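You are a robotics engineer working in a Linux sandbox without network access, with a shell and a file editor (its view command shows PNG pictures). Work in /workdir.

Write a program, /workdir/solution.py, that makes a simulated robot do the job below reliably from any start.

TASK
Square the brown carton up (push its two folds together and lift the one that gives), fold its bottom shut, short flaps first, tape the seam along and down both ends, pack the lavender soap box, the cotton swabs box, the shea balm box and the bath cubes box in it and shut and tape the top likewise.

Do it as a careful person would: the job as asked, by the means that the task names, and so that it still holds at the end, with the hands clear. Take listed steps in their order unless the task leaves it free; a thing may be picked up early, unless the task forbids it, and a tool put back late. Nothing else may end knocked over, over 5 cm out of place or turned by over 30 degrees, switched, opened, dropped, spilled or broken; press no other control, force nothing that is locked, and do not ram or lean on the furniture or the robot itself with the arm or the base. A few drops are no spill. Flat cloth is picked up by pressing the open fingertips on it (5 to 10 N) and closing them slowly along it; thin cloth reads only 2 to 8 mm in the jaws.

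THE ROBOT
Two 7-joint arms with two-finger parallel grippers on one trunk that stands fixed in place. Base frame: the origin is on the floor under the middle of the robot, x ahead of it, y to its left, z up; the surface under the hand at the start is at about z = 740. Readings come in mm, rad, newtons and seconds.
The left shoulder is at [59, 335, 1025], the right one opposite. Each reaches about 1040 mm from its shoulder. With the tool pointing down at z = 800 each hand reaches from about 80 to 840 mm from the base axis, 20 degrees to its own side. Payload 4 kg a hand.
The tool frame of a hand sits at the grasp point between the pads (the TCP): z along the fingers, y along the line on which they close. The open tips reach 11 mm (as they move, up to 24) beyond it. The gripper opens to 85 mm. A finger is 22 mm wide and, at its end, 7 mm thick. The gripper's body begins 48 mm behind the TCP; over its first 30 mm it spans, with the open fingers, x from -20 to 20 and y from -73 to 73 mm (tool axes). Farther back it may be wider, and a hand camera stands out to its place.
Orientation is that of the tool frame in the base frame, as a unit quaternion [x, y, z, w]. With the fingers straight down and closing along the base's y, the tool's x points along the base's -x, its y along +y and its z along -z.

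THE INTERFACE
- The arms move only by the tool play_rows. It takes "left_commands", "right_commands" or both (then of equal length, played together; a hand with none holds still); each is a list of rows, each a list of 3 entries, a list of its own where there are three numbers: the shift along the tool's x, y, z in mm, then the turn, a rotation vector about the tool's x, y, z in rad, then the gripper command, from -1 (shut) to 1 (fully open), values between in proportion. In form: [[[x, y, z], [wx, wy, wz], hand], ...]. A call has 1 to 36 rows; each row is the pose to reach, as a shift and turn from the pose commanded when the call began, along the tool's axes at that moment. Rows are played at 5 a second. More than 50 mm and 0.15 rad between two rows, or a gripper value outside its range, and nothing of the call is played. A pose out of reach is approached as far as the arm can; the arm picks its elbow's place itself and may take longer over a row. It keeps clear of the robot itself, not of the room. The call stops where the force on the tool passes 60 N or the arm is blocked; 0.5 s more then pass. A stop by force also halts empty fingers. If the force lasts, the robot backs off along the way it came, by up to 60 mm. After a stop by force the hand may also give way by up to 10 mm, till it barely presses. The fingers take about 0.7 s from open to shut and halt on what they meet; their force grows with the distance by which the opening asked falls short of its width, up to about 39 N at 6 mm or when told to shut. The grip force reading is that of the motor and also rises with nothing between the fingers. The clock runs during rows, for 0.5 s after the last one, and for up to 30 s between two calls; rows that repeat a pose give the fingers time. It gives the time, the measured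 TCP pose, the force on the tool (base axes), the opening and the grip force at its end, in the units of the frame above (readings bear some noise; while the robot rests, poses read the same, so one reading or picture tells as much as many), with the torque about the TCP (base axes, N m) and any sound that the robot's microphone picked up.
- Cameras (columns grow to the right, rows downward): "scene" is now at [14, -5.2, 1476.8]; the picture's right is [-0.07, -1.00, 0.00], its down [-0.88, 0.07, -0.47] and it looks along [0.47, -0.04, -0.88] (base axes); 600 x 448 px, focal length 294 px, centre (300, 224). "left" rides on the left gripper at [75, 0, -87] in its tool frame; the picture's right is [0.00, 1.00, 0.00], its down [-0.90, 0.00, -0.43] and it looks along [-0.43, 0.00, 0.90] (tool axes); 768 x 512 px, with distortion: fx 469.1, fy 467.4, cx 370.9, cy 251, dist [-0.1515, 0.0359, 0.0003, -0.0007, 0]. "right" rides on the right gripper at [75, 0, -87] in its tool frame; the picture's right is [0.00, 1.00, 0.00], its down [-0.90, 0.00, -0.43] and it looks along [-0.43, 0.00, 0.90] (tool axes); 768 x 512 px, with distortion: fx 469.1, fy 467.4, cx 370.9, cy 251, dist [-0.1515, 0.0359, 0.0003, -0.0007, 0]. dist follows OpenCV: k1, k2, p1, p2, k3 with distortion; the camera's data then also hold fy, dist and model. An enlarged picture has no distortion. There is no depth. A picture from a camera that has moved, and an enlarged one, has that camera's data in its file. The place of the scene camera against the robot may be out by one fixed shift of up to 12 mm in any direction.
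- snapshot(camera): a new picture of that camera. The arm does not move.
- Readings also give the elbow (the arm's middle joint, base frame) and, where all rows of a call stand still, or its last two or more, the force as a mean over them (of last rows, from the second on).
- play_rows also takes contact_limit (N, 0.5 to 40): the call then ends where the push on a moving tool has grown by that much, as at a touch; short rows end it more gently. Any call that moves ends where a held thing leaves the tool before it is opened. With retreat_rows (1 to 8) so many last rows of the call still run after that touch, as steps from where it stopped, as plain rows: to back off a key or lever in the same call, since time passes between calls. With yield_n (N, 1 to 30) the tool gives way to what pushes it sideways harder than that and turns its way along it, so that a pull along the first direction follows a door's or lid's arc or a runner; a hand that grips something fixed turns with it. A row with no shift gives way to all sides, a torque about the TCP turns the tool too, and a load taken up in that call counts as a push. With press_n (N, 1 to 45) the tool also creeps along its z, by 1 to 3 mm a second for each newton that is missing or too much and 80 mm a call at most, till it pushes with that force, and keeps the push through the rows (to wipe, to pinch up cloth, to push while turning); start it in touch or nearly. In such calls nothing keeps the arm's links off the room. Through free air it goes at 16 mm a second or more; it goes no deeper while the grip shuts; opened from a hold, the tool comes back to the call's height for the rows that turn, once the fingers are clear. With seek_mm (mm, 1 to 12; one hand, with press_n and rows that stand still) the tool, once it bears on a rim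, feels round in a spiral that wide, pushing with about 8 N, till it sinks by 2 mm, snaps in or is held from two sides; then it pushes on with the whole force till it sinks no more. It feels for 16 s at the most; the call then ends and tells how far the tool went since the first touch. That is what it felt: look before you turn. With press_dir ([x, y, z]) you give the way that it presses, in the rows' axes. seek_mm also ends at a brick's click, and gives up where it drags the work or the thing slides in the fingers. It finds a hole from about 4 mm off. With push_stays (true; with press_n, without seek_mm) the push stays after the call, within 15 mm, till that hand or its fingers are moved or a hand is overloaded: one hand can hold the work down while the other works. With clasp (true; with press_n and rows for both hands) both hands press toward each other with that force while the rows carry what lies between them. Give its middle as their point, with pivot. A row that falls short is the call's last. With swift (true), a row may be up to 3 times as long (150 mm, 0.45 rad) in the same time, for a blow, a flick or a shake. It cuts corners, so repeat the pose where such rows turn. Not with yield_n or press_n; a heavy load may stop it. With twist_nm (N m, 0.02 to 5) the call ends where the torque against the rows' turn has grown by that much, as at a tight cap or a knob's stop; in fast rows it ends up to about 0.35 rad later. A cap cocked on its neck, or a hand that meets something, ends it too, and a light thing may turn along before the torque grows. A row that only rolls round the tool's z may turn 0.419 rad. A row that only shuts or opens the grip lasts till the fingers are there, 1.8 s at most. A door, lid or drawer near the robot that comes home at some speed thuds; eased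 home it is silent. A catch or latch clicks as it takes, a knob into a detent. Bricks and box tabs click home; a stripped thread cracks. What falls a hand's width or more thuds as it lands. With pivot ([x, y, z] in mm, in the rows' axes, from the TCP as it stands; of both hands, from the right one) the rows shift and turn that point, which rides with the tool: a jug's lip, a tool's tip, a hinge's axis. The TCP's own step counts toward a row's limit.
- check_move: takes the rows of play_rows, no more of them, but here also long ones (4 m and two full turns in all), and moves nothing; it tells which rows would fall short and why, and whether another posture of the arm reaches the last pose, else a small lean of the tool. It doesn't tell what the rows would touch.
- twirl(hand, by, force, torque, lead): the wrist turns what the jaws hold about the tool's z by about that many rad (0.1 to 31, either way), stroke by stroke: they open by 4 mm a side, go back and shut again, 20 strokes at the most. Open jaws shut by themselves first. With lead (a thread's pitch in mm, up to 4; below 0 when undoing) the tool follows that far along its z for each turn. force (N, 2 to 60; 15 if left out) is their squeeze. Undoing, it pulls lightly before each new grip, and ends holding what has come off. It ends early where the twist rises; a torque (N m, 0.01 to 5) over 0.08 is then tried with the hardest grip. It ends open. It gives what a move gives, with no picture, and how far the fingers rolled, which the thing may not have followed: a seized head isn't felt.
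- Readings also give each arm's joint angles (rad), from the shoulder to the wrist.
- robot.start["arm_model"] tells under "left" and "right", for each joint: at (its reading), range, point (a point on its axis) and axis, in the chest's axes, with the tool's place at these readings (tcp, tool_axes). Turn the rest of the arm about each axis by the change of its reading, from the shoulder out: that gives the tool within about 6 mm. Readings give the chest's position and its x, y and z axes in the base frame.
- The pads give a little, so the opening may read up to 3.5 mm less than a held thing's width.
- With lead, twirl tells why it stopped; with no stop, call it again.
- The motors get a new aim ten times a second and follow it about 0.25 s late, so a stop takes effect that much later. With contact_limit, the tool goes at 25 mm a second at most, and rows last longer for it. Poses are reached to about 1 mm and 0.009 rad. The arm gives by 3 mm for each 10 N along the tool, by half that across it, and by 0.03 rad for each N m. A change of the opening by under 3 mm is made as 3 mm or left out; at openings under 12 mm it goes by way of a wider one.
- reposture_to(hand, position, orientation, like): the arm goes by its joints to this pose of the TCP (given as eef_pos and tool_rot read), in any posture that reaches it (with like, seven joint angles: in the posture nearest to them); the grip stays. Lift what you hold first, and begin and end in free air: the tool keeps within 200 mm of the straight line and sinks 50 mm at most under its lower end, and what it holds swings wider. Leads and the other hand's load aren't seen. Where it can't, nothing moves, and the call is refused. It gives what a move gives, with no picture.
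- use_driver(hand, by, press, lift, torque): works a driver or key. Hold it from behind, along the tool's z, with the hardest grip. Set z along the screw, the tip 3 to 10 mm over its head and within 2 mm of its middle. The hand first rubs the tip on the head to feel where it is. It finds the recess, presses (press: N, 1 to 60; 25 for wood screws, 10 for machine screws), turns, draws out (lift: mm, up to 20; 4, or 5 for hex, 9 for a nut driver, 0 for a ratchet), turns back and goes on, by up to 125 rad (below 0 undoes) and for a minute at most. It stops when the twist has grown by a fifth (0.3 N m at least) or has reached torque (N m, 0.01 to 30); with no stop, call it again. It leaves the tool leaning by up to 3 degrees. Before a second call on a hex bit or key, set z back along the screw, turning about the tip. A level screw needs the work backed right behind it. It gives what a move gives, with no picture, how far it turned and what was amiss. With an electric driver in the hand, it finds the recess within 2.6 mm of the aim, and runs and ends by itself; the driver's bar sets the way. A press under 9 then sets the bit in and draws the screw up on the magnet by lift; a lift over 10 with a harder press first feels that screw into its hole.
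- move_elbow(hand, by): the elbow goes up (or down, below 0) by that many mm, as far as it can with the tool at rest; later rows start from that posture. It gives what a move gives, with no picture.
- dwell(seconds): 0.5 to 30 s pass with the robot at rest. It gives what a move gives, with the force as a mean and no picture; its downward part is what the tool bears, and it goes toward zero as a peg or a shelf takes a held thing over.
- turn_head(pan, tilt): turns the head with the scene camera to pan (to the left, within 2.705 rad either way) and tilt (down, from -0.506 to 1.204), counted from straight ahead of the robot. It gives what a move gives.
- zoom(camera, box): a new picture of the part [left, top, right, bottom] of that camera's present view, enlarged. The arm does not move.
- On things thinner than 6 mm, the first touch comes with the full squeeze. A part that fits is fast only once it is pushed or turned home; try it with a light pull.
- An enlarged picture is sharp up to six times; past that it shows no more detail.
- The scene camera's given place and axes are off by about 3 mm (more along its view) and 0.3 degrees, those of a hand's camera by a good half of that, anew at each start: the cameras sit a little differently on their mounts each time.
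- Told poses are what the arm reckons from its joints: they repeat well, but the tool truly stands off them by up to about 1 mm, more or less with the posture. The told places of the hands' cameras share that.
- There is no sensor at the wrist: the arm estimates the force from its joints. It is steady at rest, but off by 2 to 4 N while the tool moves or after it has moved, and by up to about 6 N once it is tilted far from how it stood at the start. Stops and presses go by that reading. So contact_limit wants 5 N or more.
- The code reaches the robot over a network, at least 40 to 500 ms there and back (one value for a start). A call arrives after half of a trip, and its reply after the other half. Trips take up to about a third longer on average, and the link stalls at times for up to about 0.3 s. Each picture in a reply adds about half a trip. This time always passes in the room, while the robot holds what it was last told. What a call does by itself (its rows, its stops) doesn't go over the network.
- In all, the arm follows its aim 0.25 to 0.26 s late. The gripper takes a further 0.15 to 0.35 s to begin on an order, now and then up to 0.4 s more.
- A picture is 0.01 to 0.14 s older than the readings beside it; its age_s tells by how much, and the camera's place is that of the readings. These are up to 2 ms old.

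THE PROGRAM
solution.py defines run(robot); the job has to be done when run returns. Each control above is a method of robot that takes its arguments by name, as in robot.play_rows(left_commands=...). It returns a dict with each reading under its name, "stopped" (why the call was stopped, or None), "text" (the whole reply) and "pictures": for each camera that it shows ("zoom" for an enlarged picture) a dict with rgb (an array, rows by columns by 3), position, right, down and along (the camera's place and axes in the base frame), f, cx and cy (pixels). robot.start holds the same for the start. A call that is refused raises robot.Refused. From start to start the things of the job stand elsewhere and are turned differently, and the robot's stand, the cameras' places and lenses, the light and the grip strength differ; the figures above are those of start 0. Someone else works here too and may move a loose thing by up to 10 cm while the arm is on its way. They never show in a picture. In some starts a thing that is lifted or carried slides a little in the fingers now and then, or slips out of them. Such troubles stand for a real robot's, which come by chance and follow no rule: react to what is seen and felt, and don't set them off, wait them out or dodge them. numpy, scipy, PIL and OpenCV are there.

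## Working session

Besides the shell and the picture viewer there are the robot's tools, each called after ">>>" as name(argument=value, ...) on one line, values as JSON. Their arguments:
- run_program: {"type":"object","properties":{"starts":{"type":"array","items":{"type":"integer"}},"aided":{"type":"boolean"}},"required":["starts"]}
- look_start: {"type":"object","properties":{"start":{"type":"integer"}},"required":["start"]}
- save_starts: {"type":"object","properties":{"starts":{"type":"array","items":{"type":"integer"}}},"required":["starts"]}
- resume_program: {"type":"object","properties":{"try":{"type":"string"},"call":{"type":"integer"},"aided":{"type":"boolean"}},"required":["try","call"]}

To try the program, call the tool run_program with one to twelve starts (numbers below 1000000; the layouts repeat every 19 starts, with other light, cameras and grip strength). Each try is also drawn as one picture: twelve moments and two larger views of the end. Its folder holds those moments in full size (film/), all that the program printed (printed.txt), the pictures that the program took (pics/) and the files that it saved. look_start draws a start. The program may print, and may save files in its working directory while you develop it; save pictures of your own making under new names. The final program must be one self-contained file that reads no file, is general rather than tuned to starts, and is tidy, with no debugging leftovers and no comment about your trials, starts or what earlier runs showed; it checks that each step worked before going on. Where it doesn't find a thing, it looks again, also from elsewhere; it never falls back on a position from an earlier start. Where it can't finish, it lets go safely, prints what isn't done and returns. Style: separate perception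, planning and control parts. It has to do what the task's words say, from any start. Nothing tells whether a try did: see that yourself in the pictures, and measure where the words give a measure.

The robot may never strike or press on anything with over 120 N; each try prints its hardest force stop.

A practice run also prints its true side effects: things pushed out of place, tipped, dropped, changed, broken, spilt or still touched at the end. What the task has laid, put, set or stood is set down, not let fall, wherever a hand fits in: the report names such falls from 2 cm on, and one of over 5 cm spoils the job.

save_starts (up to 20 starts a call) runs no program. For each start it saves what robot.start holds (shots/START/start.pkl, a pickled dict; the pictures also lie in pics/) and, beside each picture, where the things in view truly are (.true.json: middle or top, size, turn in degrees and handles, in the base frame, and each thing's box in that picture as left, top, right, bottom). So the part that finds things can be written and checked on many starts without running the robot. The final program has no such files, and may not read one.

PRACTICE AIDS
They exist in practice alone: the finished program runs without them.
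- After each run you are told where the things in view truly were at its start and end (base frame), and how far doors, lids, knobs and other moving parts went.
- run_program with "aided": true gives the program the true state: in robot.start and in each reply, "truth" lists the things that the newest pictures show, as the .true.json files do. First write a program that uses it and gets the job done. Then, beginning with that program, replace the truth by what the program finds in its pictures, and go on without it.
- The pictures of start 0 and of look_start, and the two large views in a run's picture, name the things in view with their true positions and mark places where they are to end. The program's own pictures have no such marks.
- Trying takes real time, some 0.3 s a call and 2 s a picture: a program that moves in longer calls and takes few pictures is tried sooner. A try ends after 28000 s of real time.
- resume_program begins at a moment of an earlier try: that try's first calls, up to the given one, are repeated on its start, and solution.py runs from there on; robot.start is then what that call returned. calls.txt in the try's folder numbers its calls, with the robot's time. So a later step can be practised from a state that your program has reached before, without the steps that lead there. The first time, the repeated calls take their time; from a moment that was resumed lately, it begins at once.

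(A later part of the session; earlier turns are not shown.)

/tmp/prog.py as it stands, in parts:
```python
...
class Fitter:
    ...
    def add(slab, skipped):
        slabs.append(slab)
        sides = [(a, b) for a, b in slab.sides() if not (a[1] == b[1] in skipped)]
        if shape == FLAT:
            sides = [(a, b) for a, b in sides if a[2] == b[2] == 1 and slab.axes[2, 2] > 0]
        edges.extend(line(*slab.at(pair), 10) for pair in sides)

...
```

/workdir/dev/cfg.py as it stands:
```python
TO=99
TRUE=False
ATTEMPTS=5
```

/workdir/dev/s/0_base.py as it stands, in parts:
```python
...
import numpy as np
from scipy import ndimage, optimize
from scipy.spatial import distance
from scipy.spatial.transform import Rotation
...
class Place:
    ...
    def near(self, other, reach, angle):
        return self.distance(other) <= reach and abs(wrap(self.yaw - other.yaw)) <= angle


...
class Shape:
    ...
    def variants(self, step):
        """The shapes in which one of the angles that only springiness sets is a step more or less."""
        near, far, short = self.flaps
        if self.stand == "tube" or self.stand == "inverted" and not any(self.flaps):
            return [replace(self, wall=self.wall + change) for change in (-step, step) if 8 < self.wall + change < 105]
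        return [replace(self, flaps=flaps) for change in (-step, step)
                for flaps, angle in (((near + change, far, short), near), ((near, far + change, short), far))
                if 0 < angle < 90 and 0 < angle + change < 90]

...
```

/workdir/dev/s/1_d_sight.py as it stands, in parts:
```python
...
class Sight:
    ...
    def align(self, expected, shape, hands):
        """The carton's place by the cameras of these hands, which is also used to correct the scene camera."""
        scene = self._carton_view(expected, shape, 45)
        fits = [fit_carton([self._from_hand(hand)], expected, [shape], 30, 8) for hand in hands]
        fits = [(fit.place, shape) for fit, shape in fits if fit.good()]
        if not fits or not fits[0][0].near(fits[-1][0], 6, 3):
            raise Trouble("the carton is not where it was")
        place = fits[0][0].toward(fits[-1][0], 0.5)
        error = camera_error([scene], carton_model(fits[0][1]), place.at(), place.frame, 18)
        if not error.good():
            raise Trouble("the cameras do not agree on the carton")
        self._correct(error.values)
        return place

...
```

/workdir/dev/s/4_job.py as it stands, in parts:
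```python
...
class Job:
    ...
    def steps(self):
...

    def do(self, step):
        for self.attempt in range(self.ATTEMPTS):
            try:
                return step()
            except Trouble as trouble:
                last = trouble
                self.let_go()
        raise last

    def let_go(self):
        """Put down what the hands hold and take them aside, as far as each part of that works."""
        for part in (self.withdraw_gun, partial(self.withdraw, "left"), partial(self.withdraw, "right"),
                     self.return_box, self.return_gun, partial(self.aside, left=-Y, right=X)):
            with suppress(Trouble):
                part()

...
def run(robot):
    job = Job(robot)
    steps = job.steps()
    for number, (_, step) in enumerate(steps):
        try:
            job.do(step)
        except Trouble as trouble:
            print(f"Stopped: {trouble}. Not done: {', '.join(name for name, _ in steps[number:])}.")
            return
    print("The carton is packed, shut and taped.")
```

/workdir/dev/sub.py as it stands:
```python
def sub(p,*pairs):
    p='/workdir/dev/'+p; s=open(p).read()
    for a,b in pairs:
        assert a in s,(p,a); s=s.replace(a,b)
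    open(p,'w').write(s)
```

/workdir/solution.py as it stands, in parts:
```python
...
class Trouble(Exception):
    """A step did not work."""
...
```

```bash
cd /workdir && cat dev/s/1_b_models.py dev/s/1_c_find.py; cat dev/h.py | head -120
```

```text
FLAP_INSET = 3.0        # a flap is this much shorter than its wall at each side
TRAY_HALF, TRAY_RIM = (100.0, 140.0), 12.0
LEAFLET_HALF, LEAFLET_UP, LEAFLET_DEPTH = (210.0, 153.0), sin(30) * Y + cos(30) * Z, 193.0
GUN_HEEL = GUN_HUB + (-25, 0, TAPE_HALF)        # the part of the roll that the hand's camera has in its view
BOX_COLOURS = dict(zip(GOODS, ("purple", "teal", "orange", "pink")))


@lru_cache(maxsize=256)
def carton_model(shape):
    """Four walls round an axis, with a flap at each end."""
    if shape.stand in ("tube", "lying"):
        side = 2 * HALF_SHORT * (cos(shape.wall) * X + sin(shape.wall) * Z)
        first, axis = -HALF_LONG * X + BOARD * Z, -Y
        ends = ((90.0 * (shape.stand == "lying"),) * 3, (0.0, 0.0, 0.0))
    else:
        side = 2 * HALF_SHORT * (cos(shape.wall) * X + sin(shape.wall) * Y)
        first, axis = -HALF_LONG * X - side / 2 + (shape.rim - WALL / 2) * Z, Z
        ends = ((90.0 * (shape.stand == "upright"),) * 3, shape.flaps)
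    corners = [first, first + 2 * HALF_LONG * X, first + 2 * HALF_LONG * X + side, first + side]
    slabs, edges = [], []

    def add(slab, skipped):
        slabs.append(slab)
        sides = [(a, b) for a, b in slab.sides() if not (a[1] == b[1] in skipped)]
        if shape == FLAT:
            sides = [(a, b) for a, b in sides if a[2] == b[2] == 1 and slab.axes[2, 2] > 0]
        edges.extend(line(*slab.at(pair), 10) for pair in sides)

    for i, (a, b) in enumerate(zip(corners, corners[1:] + corners[:1])):
        along, length = unit(b - a), np.linalg.norm(b - a)
        out, half = np.cross(along, axis), WALL / 2 - SHORT_DROP * (i % 2)
        angles = [flaps[(0, 2, 1, 2)[i]] for flaps in ends]
        add(Slab(a - half * axis, np.column_stack([along, axis, out]), (length, 2 * half, BOARD)),
            [end for end in (0, 1) if angles[end] < 15])
        for up, angle in zip((-axis, axis), angles):
            frame = np.column_stack([along, cos(angle) * up - sin(angle) * out, cos(angle) * out + sin(angle) * up])
            add(Slab(a + half * up + FLAP_INSET * along, frame, (length - 2 * FLAP_INSET, FLAP, BOARD)),
                [0] * (angle < 15) + [1] * (angle > 88))
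    slit = corners[3] + BOARD * Z
    slits = np.vstack([line(slit + side * 54 * Y, slit + side * 118 * Y, 4)[:, 0] for side in (-1, 1)])
    spots = {"black": slits, "kraft": slits + np.outer(np.resize((-12, 12), len(slits)), X)} if shape == FLAT else {}
    return Model(np.concatenate(edges), 10, spots, slabs)


@lru_cache
def gun_model(step):
    """The roll with its hub and cap, the roller, the handle and the heel of the plate under them."""
    top, roller = GUN_HUB + TAPE_HALF * Z, GUN_ROLLER + TAPE_HALF * Z
    handle = Slab.spanning((-153, -22.5), (-27.5, -6), (-12, 12))
    roll = [Slab.spanning((-50, 50), (-17, 17), (-TAPE_HALF, TAPE_HALF)).placed(GUN_HUB, spin(Z, angle))
            for angle in range(0, 180, 36)]
    heel = np.array([(-27.5, -5, -29), (-27.5, 6.5, -29), (-10, 6.5, -29)])
    circles = [(top, ROLL_RADIUS), (top, 37.8), (top, 36), (top + 3.5 * Z, 13.8), (GUN_HUB - TAPE_HALF * Z, ROLL_RADIUS),
               (roller, ROLLER_RADIUS)]
    edges = [circle(*rim, step) for rim in circles] + [handle.edges(step), line(*heel[:2], step), line(*heel[1:], step)]
    red = np.vstack([handle.spots(12)] + [circle(top + 4 * Z * (radius < 14), radius, 12)[:, 0] for radius in (8, 20, 31)])
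    return Model(np.concatenate(edges), step, {"red": red, "black": circle(roller, 7, 5)[:, 0]}, [handle, *roll])


def tray_model():
    spots = {"grey": loop(rectangle(TRAY_HALF[0] - 10, TRAY_HALF[1] - 10, TRAY_FLOOR), 25)[:, 0],
             "kraft": loop(rectangle(TRAY_HALF[0] + 14, TRAY_HALF[1] + 14), 25)[:, 0]}
    return Model(loop(rectangle(*TRAY_HALF, TRAY_RIM), 8), 8, spots, [])


def leaflet_model():
    def upright(points):
        return points[..., :1] * X + (points[..., 1:2] + LEAFLET_HALF[1]) * LEAFLET_UP

    margin = loop(rectangle(LEAFLET_HALF[0] - 12, LEAFLET_HALF[1] - 12), 20)[:, 0]
    return Model(upright(loop(rectangle(*LEAFLET_HALF), 8)), 8, {"paper": upright(margin)}, [])


def table_edge_model():
    """A stretch of the table's front edge along y, with the bright top beyond it and the dark room before it."""
    edge = line(-350 * Y, 350 * Y, 8)
    return Model(edge, 8, {"tabletop": edge[:, 0] + 14 * X, "not tabletop": edge[:, 0] - 18 * X}, [])


def box_model(name, size):
    def grown(by):
        return Slab.spanning(*[(-half - by, half + by) for half in (size[0] / 2, size[1] / 2)], (-by, size[2] + by))

    slab, colour = grown(0), "glossy " + BOX_COLOURS[name]
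    rim = grown(-1.5).edges(5)[:, 0]
    spots = {colour: np.vstack([slab.spots(14), rim[rim[:, 2] > size[2] - 2] + 1.5 * Z]), "not " + colour: grown(1.5).edges(4)[:, 0]}
    return Model(slab.edges(4), 4, spots, [slab])


def pads_model():
    """The outline of the open pads as the hand's camera sees them, in the tool's frame."""
    inner, outer, tip = FULL_GAP / 2, FULL_GAP / 2 + PAD_THICK, tip_length(FULL_GAP)
    corners = np.array([(PAD_HALF, outer, tip - 36), (PAD_HALF, outer, tip), (PAD_HALF, inner, tip),
                        (-PAD_HALF, inner, tip), (-PAD_HALF, inner, tip - 36)])
    edges = [line(a * (1, side, 1), b * (1, side, 1), 1) for a, b in zip(corners, corners[1:]) for side in (-1, 1)]
    return Model(np.concatenate(edges), 1, {}, [])


def ball(middle, radius):
    return middle + radius * np.array([unit(way) for way in itertools.product((-1, 0, 1), repeat=3) if any(way)])


def arm_hulls(joints, pose):
    """Sets of points whose hulls cover an arm, from the points of its joints and the pose of its hand."""
    half, tip = pose.gap / 2, tip_length(pose.gap)
    sections = [((half - 1, tip + 1), (half + 10, tip + 1), (half + 17, tip - 40), (half - 1, tip - 40)),
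                ((half, tip - 36), (half + 19, tip - 36), (half / 3 + 62, half / 2 - 64), (76, -80), (half, -80)),
                ((-60, -60), (60, -60), (60, -110), (-60, -110))]
    hulls = [np.array([(x, side * y, z) for y, z in section for x in (-depth, depth)])
             for section, depth in zip(sections, (13, 20, 21)) for side in (-1, 1)]
    hulls += [Slab.spanning((-55, 98), (-20, 20), (-165, -78)).corners(), Slab.spanning((-40, 78), (-49, 49), (-165, -100)).corners()]
    hulls = [pose.p + points @ pose.R.T for points in hulls]
    chain = [joints[1], joints[3], joints[5], pose.p - 160 * pose.R[:, 2]]
    for a, b, radius in zip(chain, chain[1:], (85, 75, 58)):
        stops = np.linspace(a, b, 5)
        hulls += [np.vstack([ball(p, radius), ball(q, radius)]) for p, q in zip(stops, stops[1:])]
    return hulls


def fit_carton(views, expected, shapes, reach, turn):
    """The best fit of the carton in one of the shapes, and that shape with its loose angles adjusted."""
    fitter, step = Fitter(views), 8 if reach < 60 else 11
    fit, shape = max(((fitter.search(carton_model(shape), expected.values, (reach, reach, turn), (step, step, step / 2.5)), shape)
                      for shape in shapes), key=lambda option: option[0].score)
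    for step in (8, 8, 4, 4, 2, 1) * (shape != FLAT):
        options = [(fitter.refine(carton_model(other), fit.values, max(step, 2) * np.array([1, 1, 0.4])), other)
                   for other in shape.variants(step)]
        fit, shape = max([(fit, shape)] + options, key=lambda option: option[0].score)
    return fit, shape


def camera_error(views, model, origin, frame, reach):
    """The fit of the shift that the camera needs to see a model where it is known to be."""
    def placing(shifts):
        return origin - shifts, np.tile(frame, (len(shifts), 1, 1))

    return Fitter(views, placing, softness=reach / 40).search(model, (0, 0, 0), [reach] * 3, [reach / 6] * 3)


def camera_mount(picture, pose):
    """Where a hand's camera sits in the tool's frame, from its picture of the open pads."""
    view = View(picture)
    fit = camera_error([view], pads_model(), pose.p, pose.R, 7)
    return pose.R.T @ (view.position + fit.values - pose.p) if fit.edges > 0.35 else HAND_CAMERA


def fit_lying_gun(view, expected, reach, turn, screens=()):
    fitter = Fitter([view], partial(on_table, height=GUN_PLANE), screens)
    return fitter.search(gun_model(5), expected.values, (reach, reach, turn), (10, 10, 6))


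def fit_hold(view, pose, hold):
    """How the gun sits in the fingers: they let it slide between them, and tip about the line on which they close.

    The numbers are the shift of the roll's heel from where it would be at the old grip, for one tilt after another.
    """
    def at_tilt(tilt, heel, reach):
        frame = GunHold.tilted(tilt).gun(pose)[1]

        def placing(heels):
            return pose.p + heels @ pose.R.T - frame @ GUN_HEEL, np.tile(frame, (len(heels), 1, 1))

        fitter = Fitter([view], placing, softness=0.3)
        if reach > 3:
            return fitter.search(gun_model(3), heel, (reach, 0, reach), (3, 3, 3), tries=2), tilt
        return fitter.refine(gun_model(3), heel, [reach] * 3, finest=0.15), tilt

    def best(options):
        return max(options, key=lambda option: option[0].score)

    fit, tilt = best(at_tilt(tilt, GunHold.tilted(tilt).R.T @ (GUN_HEEL - hold.p), 15) for tilt in range(-10, 60, 6))
    for step, count in ((2.0, 4), (0.5, 3)):
        fit, tilt = best([at_tilt(tilt + k * step, fit.values, step / 2) for k in range(-count, count + 1)])
    R = GunHold.tilted(tilt).R
    return fit, GunHold((GUN_HEEL - R @ fit.values) * (1, 0, 1) + GUN_GRIP[1] * Y, R)


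def fit_box(view, expected, reach, turn, screens=()):
    """The best fit of a box that lies as expected, but maybe elsewhere."""
    fitter = Fitter([view], partial(on_table, height=expected.base), screens)
    fit = fitter.search(box_model(expected.name, expected.size), expected.place.values, (reach, reach, turn), (7, 7, 10))
    return fit, replace(expected, place=fit.place)


# ---------------- development harness ----------------
import os, pickle, sys, time, traceback
exec(open('/workdir/dev/table_truth.py').read())
np.set_printoptions(precision=1, suppress=True, linewidth=200)
CFG = dict(RESUME=None, TO=99, TRUE=True, EXTRA=None)
exec(open('/workdir/dev/cfg.py').read(), CFG)


def where():
    f, o = sys._getframe(), []
    while f:
        if type(f.f_locals.get('self')).__name__ == 'Job' and f.f_code.co_name[0] != '<':
            o.append(f'{f.f_code.co_name}:{f.f_lineno}')
        f = f.f_back
    return '<'.join(o[:2])


class Proxy:
    def __init__(s, robot, start, n):
        s.r, s.start, s.n, s.Refused, s.job, s.truth, s.k = robot, start, n, robot.Refused, None, {}, 0
        s.log = open('log.txt', 'w')
        s.pending, s.memory = None, {}

    def flush(s):
        if s.pending and s.job:
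            a, t = s.job.arms, s.pending
            for h in t[1]:
                f = lambda v, d=1: ','.join(f'{x:.{d}f}' for x in v)
                t[0] += f' |{h[0]} {f(a.measured(h).p, 0)} e {f(a.give(h))} F {f(a.force(h), 0)}'
                if a.reading[h + '_gripper_force'] > 3: t[0] += f' op {a.opening(h)}/{a.reading[h + "_gripper_force"]:.0f}'
                if h == 'right' and 15 < a.opening(h) < 30: t[0] += f' T {f(a.torque(h), 2)}'
                t[0] += f' q {f(a.joints(h))}'
            s.log.write(t[0] + t[2] + '\n'); s.log.flush()
        s.pending = None

    def __getattr__(s, name):
        def call(**k):
            s.flush()
            try:
                r = getattr(s.r, name)(**k)
            except s.Refused as e:
                s.log.write(f'REFUSED {name} {where()} {e}\n'); print('REFUSED', name, where(), str(e)[:200]); raise
            s.n += 1
            known = ('time_s', 'left_', 'right_', 'chest', 'head pan')
            extra = [l for l in r['text'].splitlines() if l and not l.startswith(known) and 'joints allow' not in l] if name not in ('zoom', 'snapshot') else []
            extra = ' ## ' + ' / '.join(extra)[:260] if extra else ''
            hs = [h for h in HANDS if h + '_commands' in k or k.get('hand') == h]
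            s.pending = [f'{s.n} {r.get("time_s", 0):.0f}s {name[:4]} {where()}' + (f' by {k["by"]:.0f}' if 'by' in k else ''), hs, extra]
            if name in ('zoom', 'snapshot'):
                s.truth = {t['name']: t for t in r.get('truth', [])}
                s.k += 1
                s.shot = dict(n=s.n, where=where(), picture=r['pictures']['zoom' if name == 'zoom' else k['camera']], camera=k['camera'], truth=s.truth,
                              reading={a: b for a, b in s.job.arms.reading.items() if a not in ('pictures', 'truth', 'text')}, tag=getattr(s.job.sight, 'tag', None) if s.job else None)
                pickle.dump(s.shot, open(f'shot_{s.n:03d}.pkl', 'wb'))
                s.pending[2] = ' ' + angles(s.truth)
            return r
        return call


def angles(T):
    d = {''.join(x[0] for x in n.split()[2:]).upper(): int(t['now']) for n, t in T.items() if 'now' in t}
    o = ' '.join(f'{k}={v}' for k, v in sorted(d.items(), key=lambda kv: kv[0][1:] + kv[0]))
    if 'brown carton' in T: o += ' F%s y%s t%s' % tuple(T['brown carton'][k] for k in ('centre', 'yaw', 'tilt'))
    return o


def true_carton(T, memory):
    try: return true_carton_(T, memory)
    except (TypeError, KeyError): return None


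def true_carton_(T, memory):
    """(Place, Shape) from the truth list; memory keeps the angles of hidden parts."""
    for n, t in T.items():
        if n.startswith('brown carton ') and 'now' in t: memory[n[13:]] = t['now']
    P = lambda k: np.array(T['brown carton' + k]['centre']) if 'brown carton' + k in T else None
    F, L, R, B = P(''), P(' left wall'), P(' right wall'), P(' back wall')
    ax = [t['axis'] for n, t in T.items() if n.startswith('brown carton ') and n.endswith('wall')]
    if not ax: return None
    wall = memory.get('left wall', memory.get('right wall', 180 - memory.get('back wall', 90)))
    if abs(ax[0][2]) < 0.7:
        stand = 'lying' if memory.get('front bottom flap', 0) > 70 or memory.get('back bottom flap', 0) > 70 else 'tube'
    else:
        stand = 'inverted' if max(p[2] for p in (F, L, R, B) if p is not None) > 830 else 'upright'
    if stand == 'tube' and F is not None and abs(wall) < 8:
        t = T['brown carton']; return Place(float(F[0]), float(F[1]), float(wrap(t['yaw'] + 90, 180) - 90)), FLAT
    if stand == 'tube':
        if L is not None and R is not None: u = unit((R - L) * [1, 1, 0])
        elif L is None and R is None: u = unit((B - F) * [1, 1, 0])
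        else: u = unit((B - L) * [1, 1, 0]) if L is not None else unit((R - B) * [1, 1, 0])
        c = F if F is not None else (L + (110 - 75 * cos(wall)) * u if L is not None else R - (110 + 75 * cos(wall)) * u)
        return Place(float(c[0]), float(c[1]), float(np.degrees(np.arctan2(u[1], u[0])))), (FLAT if wall < 8 else Shape('tube', wall))
    def part(side):
        for k in (' wall', ' bottom flap', ' top flap'):
            n = 'brown carton' if (side, k) == ('front', ' wall') else 'brown carton ' + side + k
            if n in T and (k == ' wall' or abs(T[n]['now']) < 1.5): return np.array(T[n]['centre'])
    F, B, L, R = map(part, ('front', 'back', 'left', 'right'))
    if L is not None and R is not None: c = (L + R) / 2; u = unit((R - L) * [1, 1, 0])
    elif F is not None and B is not None: c = (F + B) / 2; u = unit((c - L if L is not None else R - c) * [1, 1, 0])
    else:
        t = T['brown carton']; u = np.array([cos(t['yaw']), sin(t['yaw']), 0]); E = L if L is not None else R
        if (E - F) @ u * (1 if L is None else -1) < 0: u = -u
        c = E + (112 if L is not None else -112) * u
    place = Place(float(c[0]), float(c[1]), float(np.degrees(np.arctan2(u[1], u[0]))))
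    flaps = (0.0, 0.0, 0.0)
    if stand != 'lying':
        end = ' bottom flap' if stand == 'inverted' else ' top flap'
        front_near = (F - c) @ place.w < 0 if F is not None else (B - c) @ place.w > 0
        f, b = memory.get('front' + end, 0), memory.get('back' + end, 0)
        flaps = ((f, b) if front_near else (b, f)) + (min(memory.get('left' + end, 0), memory.get('right' + end, 0)),)
    return place, Shape(stand, 90.0, flaps)


class TruthSight:
    def __init__(s, robot, arms):
        s.r, s.arms, s.tag, s.memory = robot, arms, None, {}
        s.table = object.__new__(TruthTable)
```

```bash
cd /workdir && cp -r dev/s dev/s_ctx8 && cd dev && python3 - <<'E'
exec(open('sub.py').read())
sub('s/0_base.py',("from scipy import ndimage, optimize\n",""),("if 8 < self.wall + change < 105]","if 8 < self.wall + change < 96]"))
sub('s/1_d_sight.py',("near(fits[-1][0], 6, 3)","near(fits[-1][0], 8, 3)"))
sub('s/4_job.py',("""    def do(self, step):
        for self.attempt in range(self.ATTEMPTS):
            try:
                return step()
            except Trouble as trouble:
                last = trouble
                self.let_go()
        raise last
""","""    def do(self, name, step):
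        \"\"\"Returns whether the step worked in one of its attempts.\"\"\"
        for self.attempt in range(self.ATTEMPTS):
            try:
                step()
                return True
            except Trouble as trouble:
                print(f"Could not {name} at attempt {self.attempt + 1}: {trouble}.")
                self.let_go()
        return False
"""),("""    for number, (_, step) in enumerate(steps):
        try:
            job.do(step)
        except Trouble as trouble:
            print(f"Stopped: {trouble}. Not done: {', '.join(name for name, _ in steps[number:])}.")
            return
""","""    for number, (name, step) in enumerate(steps):
        if not job.do(name, step):
            print(f"Not done: {', '.join(name for name, _ in steps[number:])}.")
            return
"""))
E
cd /workdir; sed -n 120,260p dev/h.py; cat $(ls dev/s/*.py | sort) > /tmp/clean.py; python3 - <<'E'
import ast,re,collections
src=open('/tmp/clean.py').read()
t=ast.parse(src)
words=collections.Counter(re.findall(r'[A-Za-z_][A-Za-z_0-9]*',src))
names=set()
for n in ast.walk(t):
    if isinstance(n,(ast.FunctionDef,ast.ClassDef)): names.add(n.name)
    if isinstance(n,ast.Name) and isinstance(n.ctx,ast.Store): names.add(n.id)
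    if isinstance(n,ast.Attribute) and isinstance(n.ctx,ast.Store): names.add(n.attr)
    if isinstance(n,ast.alias): names.add(n.name)
print([n for n in names if words[n]<2])
# unused args/locals
for f in ast.walk(t):
    if isinstance(f,ast.FunctionDef):
        loads={n.id for n in ast.walk(f) if isinstance(n,ast.Name) and isinstance(n.ctx,ast.Load)}
        st={n.id for n in ast.walk(f) if isinstance(n,ast.Name) and isinstance(n.ctx,ast.Store)}|{a.arg for a in f.args.args}
        u=st-loads-{'_','self'}
        if u: print(f.name,u)
print(max(len(l) for l in src.splitlines()), sum(len(l)>120 for l in src.splitlines()))
E
```

```text
    def zoom(s, middle, half):
        v = View(s.scene); c = v.project(middle); r = half * v.focal[0] / np.linalg.norm(middle - v.position); W, H = v.size
        r = min(r, H / 2)
        c = np.clip(c, [r * W / H, r], [W - r * W / H, H - r])
        s.r.zoom(camera='scene', box=[int(c[0] - r * W / H), int(c[1] - r), int(c[0] + r * W / H), int(c[1] + r)])

    def survey(s, attempt):
        s.tag = ('survey',)
        s.r.turn_head(pan=-0.3, tilt=1.0)
        s.scene = s.r.snapshot(camera='scene')['pictures']['scene']
        flat = true_carton(s.r.truth, s.memory)[0]
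        L = min(pickle.load(open('/workdir/dev/layouts.pkl', 'rb')), key=lambda L: np.hypot(*(L['carton'][0][:2] - [flat.x, flat.y])) + abs(wrap(L['carton'][1] - flat.yaw)))
        s.table.__dict__.update(truth_table(L).__dict__)
        s.zoom(np.array([500, 50, TABLE]), 330); s.zoom(np.array([480, -420, TABLE]), 360)
        s.tag = ('carton', freeze(flat), [freeze(FLAT)])
        s.zoom(flat.at(75), 240)
        return flat, Place(*L['gun'])

    def map_table(s, carton, shape):
        if shape.stand != 'tube':
            s.tag = ('map', freeze(carton), freeze(shape))
            s.r.snapshot(camera='scene')

    def carton(s, expected, shapes, word='carton'):
        s.tag = (word, freeze(expected), [freeze(x) for x in shapes])
        s.zoom(expected.at(75, 0, 0) if shapes[0] == FLAT else expected.at(0, 0, 110), 240)
        got = true_carton(s.r.truth, s.memory)
        if got is None:
            print(word, 'hidden'); return expected, shapes[0]
        off = got[0].frame.T[:2] @ (got[0].at() - expected.at())
        if np.abs(off).max() > 6 or abs(wrap(got[0].yaw - expected.yaw)) > 2.5 or (word == 'carton' and got[1].stand == 'tube' and got[1] != FLAT):
            print(f'{word} {where()} {got[1].stand} {got[1].wall:.0f} off {off} {wrap(got[0].yaw - expected.yaw):.1f}')
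        return got

    def align(s, place, shape, hands):
        got = s.carton(place, [shape], 'align')[0]
        for h in hands: s.r.snapshot(camera=h)
        return got

    def carton_moved(s, place, shape):
        return not s.carton(place, [shape], 'moved')[0].near(place, 6, 3)

    def gun(s, expected):
        if 'red tape gun' not in s.r.truth: s.r.snapshot(camera='scene')
        t = s.r.truth['red tape gun']; got = Place(*t['centre'][:2], t['yaw'])
        if not got.near(expected, 8, 4): print('gun off', got.at() - expected.at(), wrap(got.yaw - expected.yaw), t['tilt'])
        return got

    def find_gun(s, expected, carton, shape):
        s.tag = ('find_gun', freeze(expected), freeze(carton), freeze(shape))
        s.zoom(expected.at(), 220)
        return s.gun(expected)

    def lying_gun(s, expected):
        s.tag = ('gun', freeze(expected))
        s.r.snapshot(camera='right')
        return s.gun(expected)

    def held_gun(s, hold):
        s.tag = ('held', hold.p, hold.R)
        s.r.snapshot(camera='right')
        t, m = s.r.truth['red tape gun'], s.arms.measured('right')
        c, h = m.R.T @ (t['centre'] - m.p), m.R.T @ (t['handles'][0] - m.p)
        tilt = np.degrees(np.arctan2((c - h)[2], (c - h)[0])); R = leaning(-X, tilt, X)
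        p = -R @ c; p[1] = GUN_GRIP[1]
        if np.linalg.norm(p - hold.p) > 2.5 or abs(R[0, 2] - hold.R[0, 2]) > 0.03: print('held', p, round(tilt, 1))
        return GunHold(p, R)

    def untaped(s, carton, rim):
        s.tag = ('tape', freeze(carton), rim)
        s.r.snapshot(camera='left')
        s.r.snapshot(camera='right')

    def true_box(s, name):
        if name not in s.r.truth: s.r.snapshot(camera='scene')
        t = s.r.truth[name]
        if t['tilt'] > 10: print(name, 'tilt', t['tilt'])
        return Box(name, Place(*t['centre'][:2], t['yaw']), GOODS[name], t['foot_top_z'][0] - TABLE)

    def find_box(s, name, carton):
        s.tag = ('find_box', name, freeze(carton))
        s.zoom(np.array([490, 260, TABLE]), 230)
        return s.true_box(name)

    def box(s, box):
        s.tag = ('box', box.name, freeze(box))
        s.r.snapshot(camera='left')
        got = s.true_box(box.name)
        if got.place.distance(box.place) > 8: print(box.name, 'off', got.place.at() - box.place.at())
        return got


def watch(cls):
    notes, G = [], globals()
    def fitted(name):
        f = G[name]
        def g(*a, **k):
            t0 = time.process_time(); r = f(*a, **k); fit = r[0] if isinstance(r, tuple) else r
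            notes.append(f'[e{fit.edges:.2f} c{fit.colour:.2f} n{fit.seen:.0f} s{fit.score:.0f} {fit.values if name in ("camera_error", "fit_carton") else ""} {time.process_time() - t0:.1f}s]'); return r
        G[name] = g
    for n in ('fit_carton', 'camera_error', 'fit_lying_gun', 'fit_hold', 'fit_box'): fitted(n)
    def show(v):
        if isinstance(v, Place): return f'({v.x:.0f} {v.y:.0f} {v.yaw:.1f})'
        if isinstance(v, Shape): return f'{v.stand} {v.wall:.0f} {[int(x) for x in v.flaps]}'
        if isinstance(v, Box): return f'{v.name[:4]}{show(v.place)}{v.size[2]:.0f}'
        if isinstance(v, GunHold): return f'{v.p - GUN_GRIP} tilt {v.tilt:.1f}'
        if isinstance(v, dict): v = list(v.values())
        return ' '.join(map(show, v)) if isinstance(v, (tuple, list)) else str(v)
    def errors(s, name, a, r):
        T = s.robot.truth
        if not T or r is None: return None
        def diff(p, q, per=360): return np.r_[q.local(p.at()), wrap(p.yaw - q.yaw, per)]
        if name in ('carton', 'align'):
            t = true_carton(T, s.robot.memory); return t and diff(r[0] if name == 'carton' else r, t[0], 180)
        if name in ('find_gun', 'lying_gun') and 'red tape gun' in T: t = T['red tape gun']; return diff(r, Place(*t['centre'][:2], t['yaw']))
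        if name in ('box', 'packed_box') and r.name in T: t = T[r.name]; return diff(r.place, Place(*t['centre'][:2], t['yaw']), 90)
        if name == 'held_gun' and 'red tape gun' in T:
            t, m = T['red tape gun'], s.arms.measured('right'); c, h = m.R.T @ (t['centre'] - m.p), m.R.T @ (t['handles'][0] - m.p)
            R = leaning(-X, np.degrees(np.arctan2((c - h)[2], (c - h)[0])), X); p = -R @ c; p[1] = GUN_GRIP[1]
            return m.R.T @ (r.roller(m) - GunHold(p, R).roller(m))
    def method(name):
        f = getattr(cls, name)
        def g(s, *a):
            s.tag = (name, *freeze([list(x) if isinstance(x, tuple) else x for x in a])); notes.clear(); r = err = None
            try: r = f(s, *a); return r
            finally:
                try: err = errors(s, name, a, r)
                except Exception as e: notes.append(f'ERR {e!r}')
                s.robot.flush(); line = f'   > {name} {show(r)} {"" if err is None else f"err {err}"} {" ".join(notes)}' + (f' shift {s.shift}' if name == 'align' else '') + (f' {show(s.table.places)}' if name == 'survey' else '')
                s.robot.log.write(line + '\n'); s.robot.log.flush()
                if err is not None and np.abs(err).max() > 7: print(s.robot.n, line[:200])
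        setattr(cls, name, g)
    for n in ('survey', 'carton', 'align', 'carton_moved', 'untaped', 'find_gun', 'lying_gun', 'held_gun', 'goods', 'box', 'packed_box'): method(n)


KINDS = ('Place', 'Pose', 'GunHold', 'Shape', 'Box', 'TruthTable', 'Table')


def freeze(v):
    if type(v).__name__ in KINDS: return ('@' + type(v).__name__, freeze(dict(v.__dict__)))
['numpy']
135 33
```

```bash
cd /workdir; sed -n 260,340p dev/h.py; head -5 dev/table_truth.py; grep -n "ndimage\|optimize" dev/*.py | head
```

```text
    if type(v).__name__ in KINDS: return ('@' + type(v).__name__, freeze(dict(v.__dict__)))
    if isinstance(v, dict): return {k: freeze(x) for k, x in v.items()}
    if isinstance(v, list): return [freeze(x) for x in v]
    return v


def thaw(v):
    if isinstance(v, tuple) and v and isinstance(v[0], str) and v[0][:1] == '@':
        o = object.__new__(globals()[v[0][1:]]); o.__dict__.update(thaw(v[1])); return o
    if isinstance(v, dict): return {k: thaw(x) for k, x in v.items()}
    if isinstance(v, list): return [thaw(x) for x in v]
    return v


def run(robot):
    global Sight
    if CFG['TRUE']: Sight = TruthSight
    elif 'watch' in globals(): watch(Sight)
    saved = pickle.load(open('/workdir/runs/' + CFG['RESUME'], 'rb')) if robot.start['time_s'] > 0 else None
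    start = saved['start'] if saved else {k: v for k, v in robot.start.items()}
    proxy = Proxy(robot, start, saved['calls'] if saved else 0)
    job = proxy.job = Job(proxy)
    first = 0
    if saved:
        job.__dict__.update(thaw(saved['job'])); job.sight.__dict__.update(thaw(saved['sight']))
        job.arms.told, job.arms.held, job.arms.reading, job.planner.table, first = thaw(saved['told']), saved['held'], robot.start, job.sight.table, saved['step']
    if CFG.get('PATCH'):
        globals().update(job=job, arms=job.arms, robot=proxy); exec(open('/workdir/dev/' + CFG['PATCH']).read(), globals())
    t0, marks, let_go = time.time(), [], job.let_go

    def loud():
        e = sys.exc_info()[1]
        print(f'TROUBLE call {proxy.n}', str(e)[:150], [f'{f.name}:{f.lineno}' for f in traceback.extract_tb(e.__traceback__)][1:][-3:])
        let_go()
    job.let_go = loud
    job.ATTEMPTS = CFG.get('ATTEMPTS', 3)
    try:
        for k, (name, step) in list(enumerate(job.steps()))[first:CFG['TO']]:
            job.do(step)
            keep = lambda o, skip: freeze({a: b for a, b in o.__dict__.items() if a not in skip})
            pickle.dump(dict(start=start, calls=proxy.n, step=k + 1, told=freeze(job.arms.told), held=job.arms.held,
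                             job=keep(job, ('arms', 'sight', 'planner', 'let_go')), sight=keep(job.sight, ('r', 'robot', 'arms', 'models'))), open(f's{k + 1}.pkl', 'wb'))
            marks.append(f's{k + 1}={proxy.n}')
        if CFG['EXTRA']:
            globals().update(job=job, arms=job.arms, robot=proxy); exec(open('/workdir/dev/' + CFG['EXTRA']).read(), globals())
    except Exception as e:
        print('FAILED', type(e).__name__, e, [f'{f.name}:{f.lineno}' for f in traceback.extract_tb(e.__traceback__)][-6:])
        proxy.snapshot(camera='scene')
    proxy.flush()
    open('marks.txt', 'w').write(' '.join(marks))
    print(*marks[-2:], f'{time.time() - t0:.0f}s real')


class TruthTable:
    def __init__(s,edge,leaf,polys):
        s.edge=edge; s.leaf=leaf
dev/table_truth.py:8:        s.d=ndimage.distance_transform_edt(m)*2-ndimage.distance_transform_edt(1-m)*2
dev/table_truth.py:9:    def clearance(s,P): return ndimage.map_coordinates(s.d,[(P[...,0]-100)/2,(P[...,1]+900)/2],order=1,mode='nearest')
```

```bash
cd /workdir/dev && python3 - <<'E'
exec(open('sub.py').read())
sub('h.py',("import os, pickle, sys, time, traceback\n","import os, pickle, sys, time, traceback\nfrom scipy import ndimage\n"),("            job.do(step)\n","            if not job.do(name, step): raise Trouble('gave up: ' + name)\n"))
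E
grep -n "job.do\|\.do(" mock.py *.py | sort -u; cd /workdir; cat > mkfinal.sh <<'E'
#!/bin/bash
cd /workdir; cat $(ls dev/s/*.py | sort) > solution.py; python3 -m py_compile solution.py; md5sum solution.py
E
chmod +x mkfinal.sh; ./mkfinal.sh; ls runs | tail -3
```

```text
h.py:299:            if not job.do(name, step): raise Trouble('gave up: ' + name)
8b4393671d4745ceb680cc03fa2f6bd9  solution.py
062_start204
062_start205
062_start207
```

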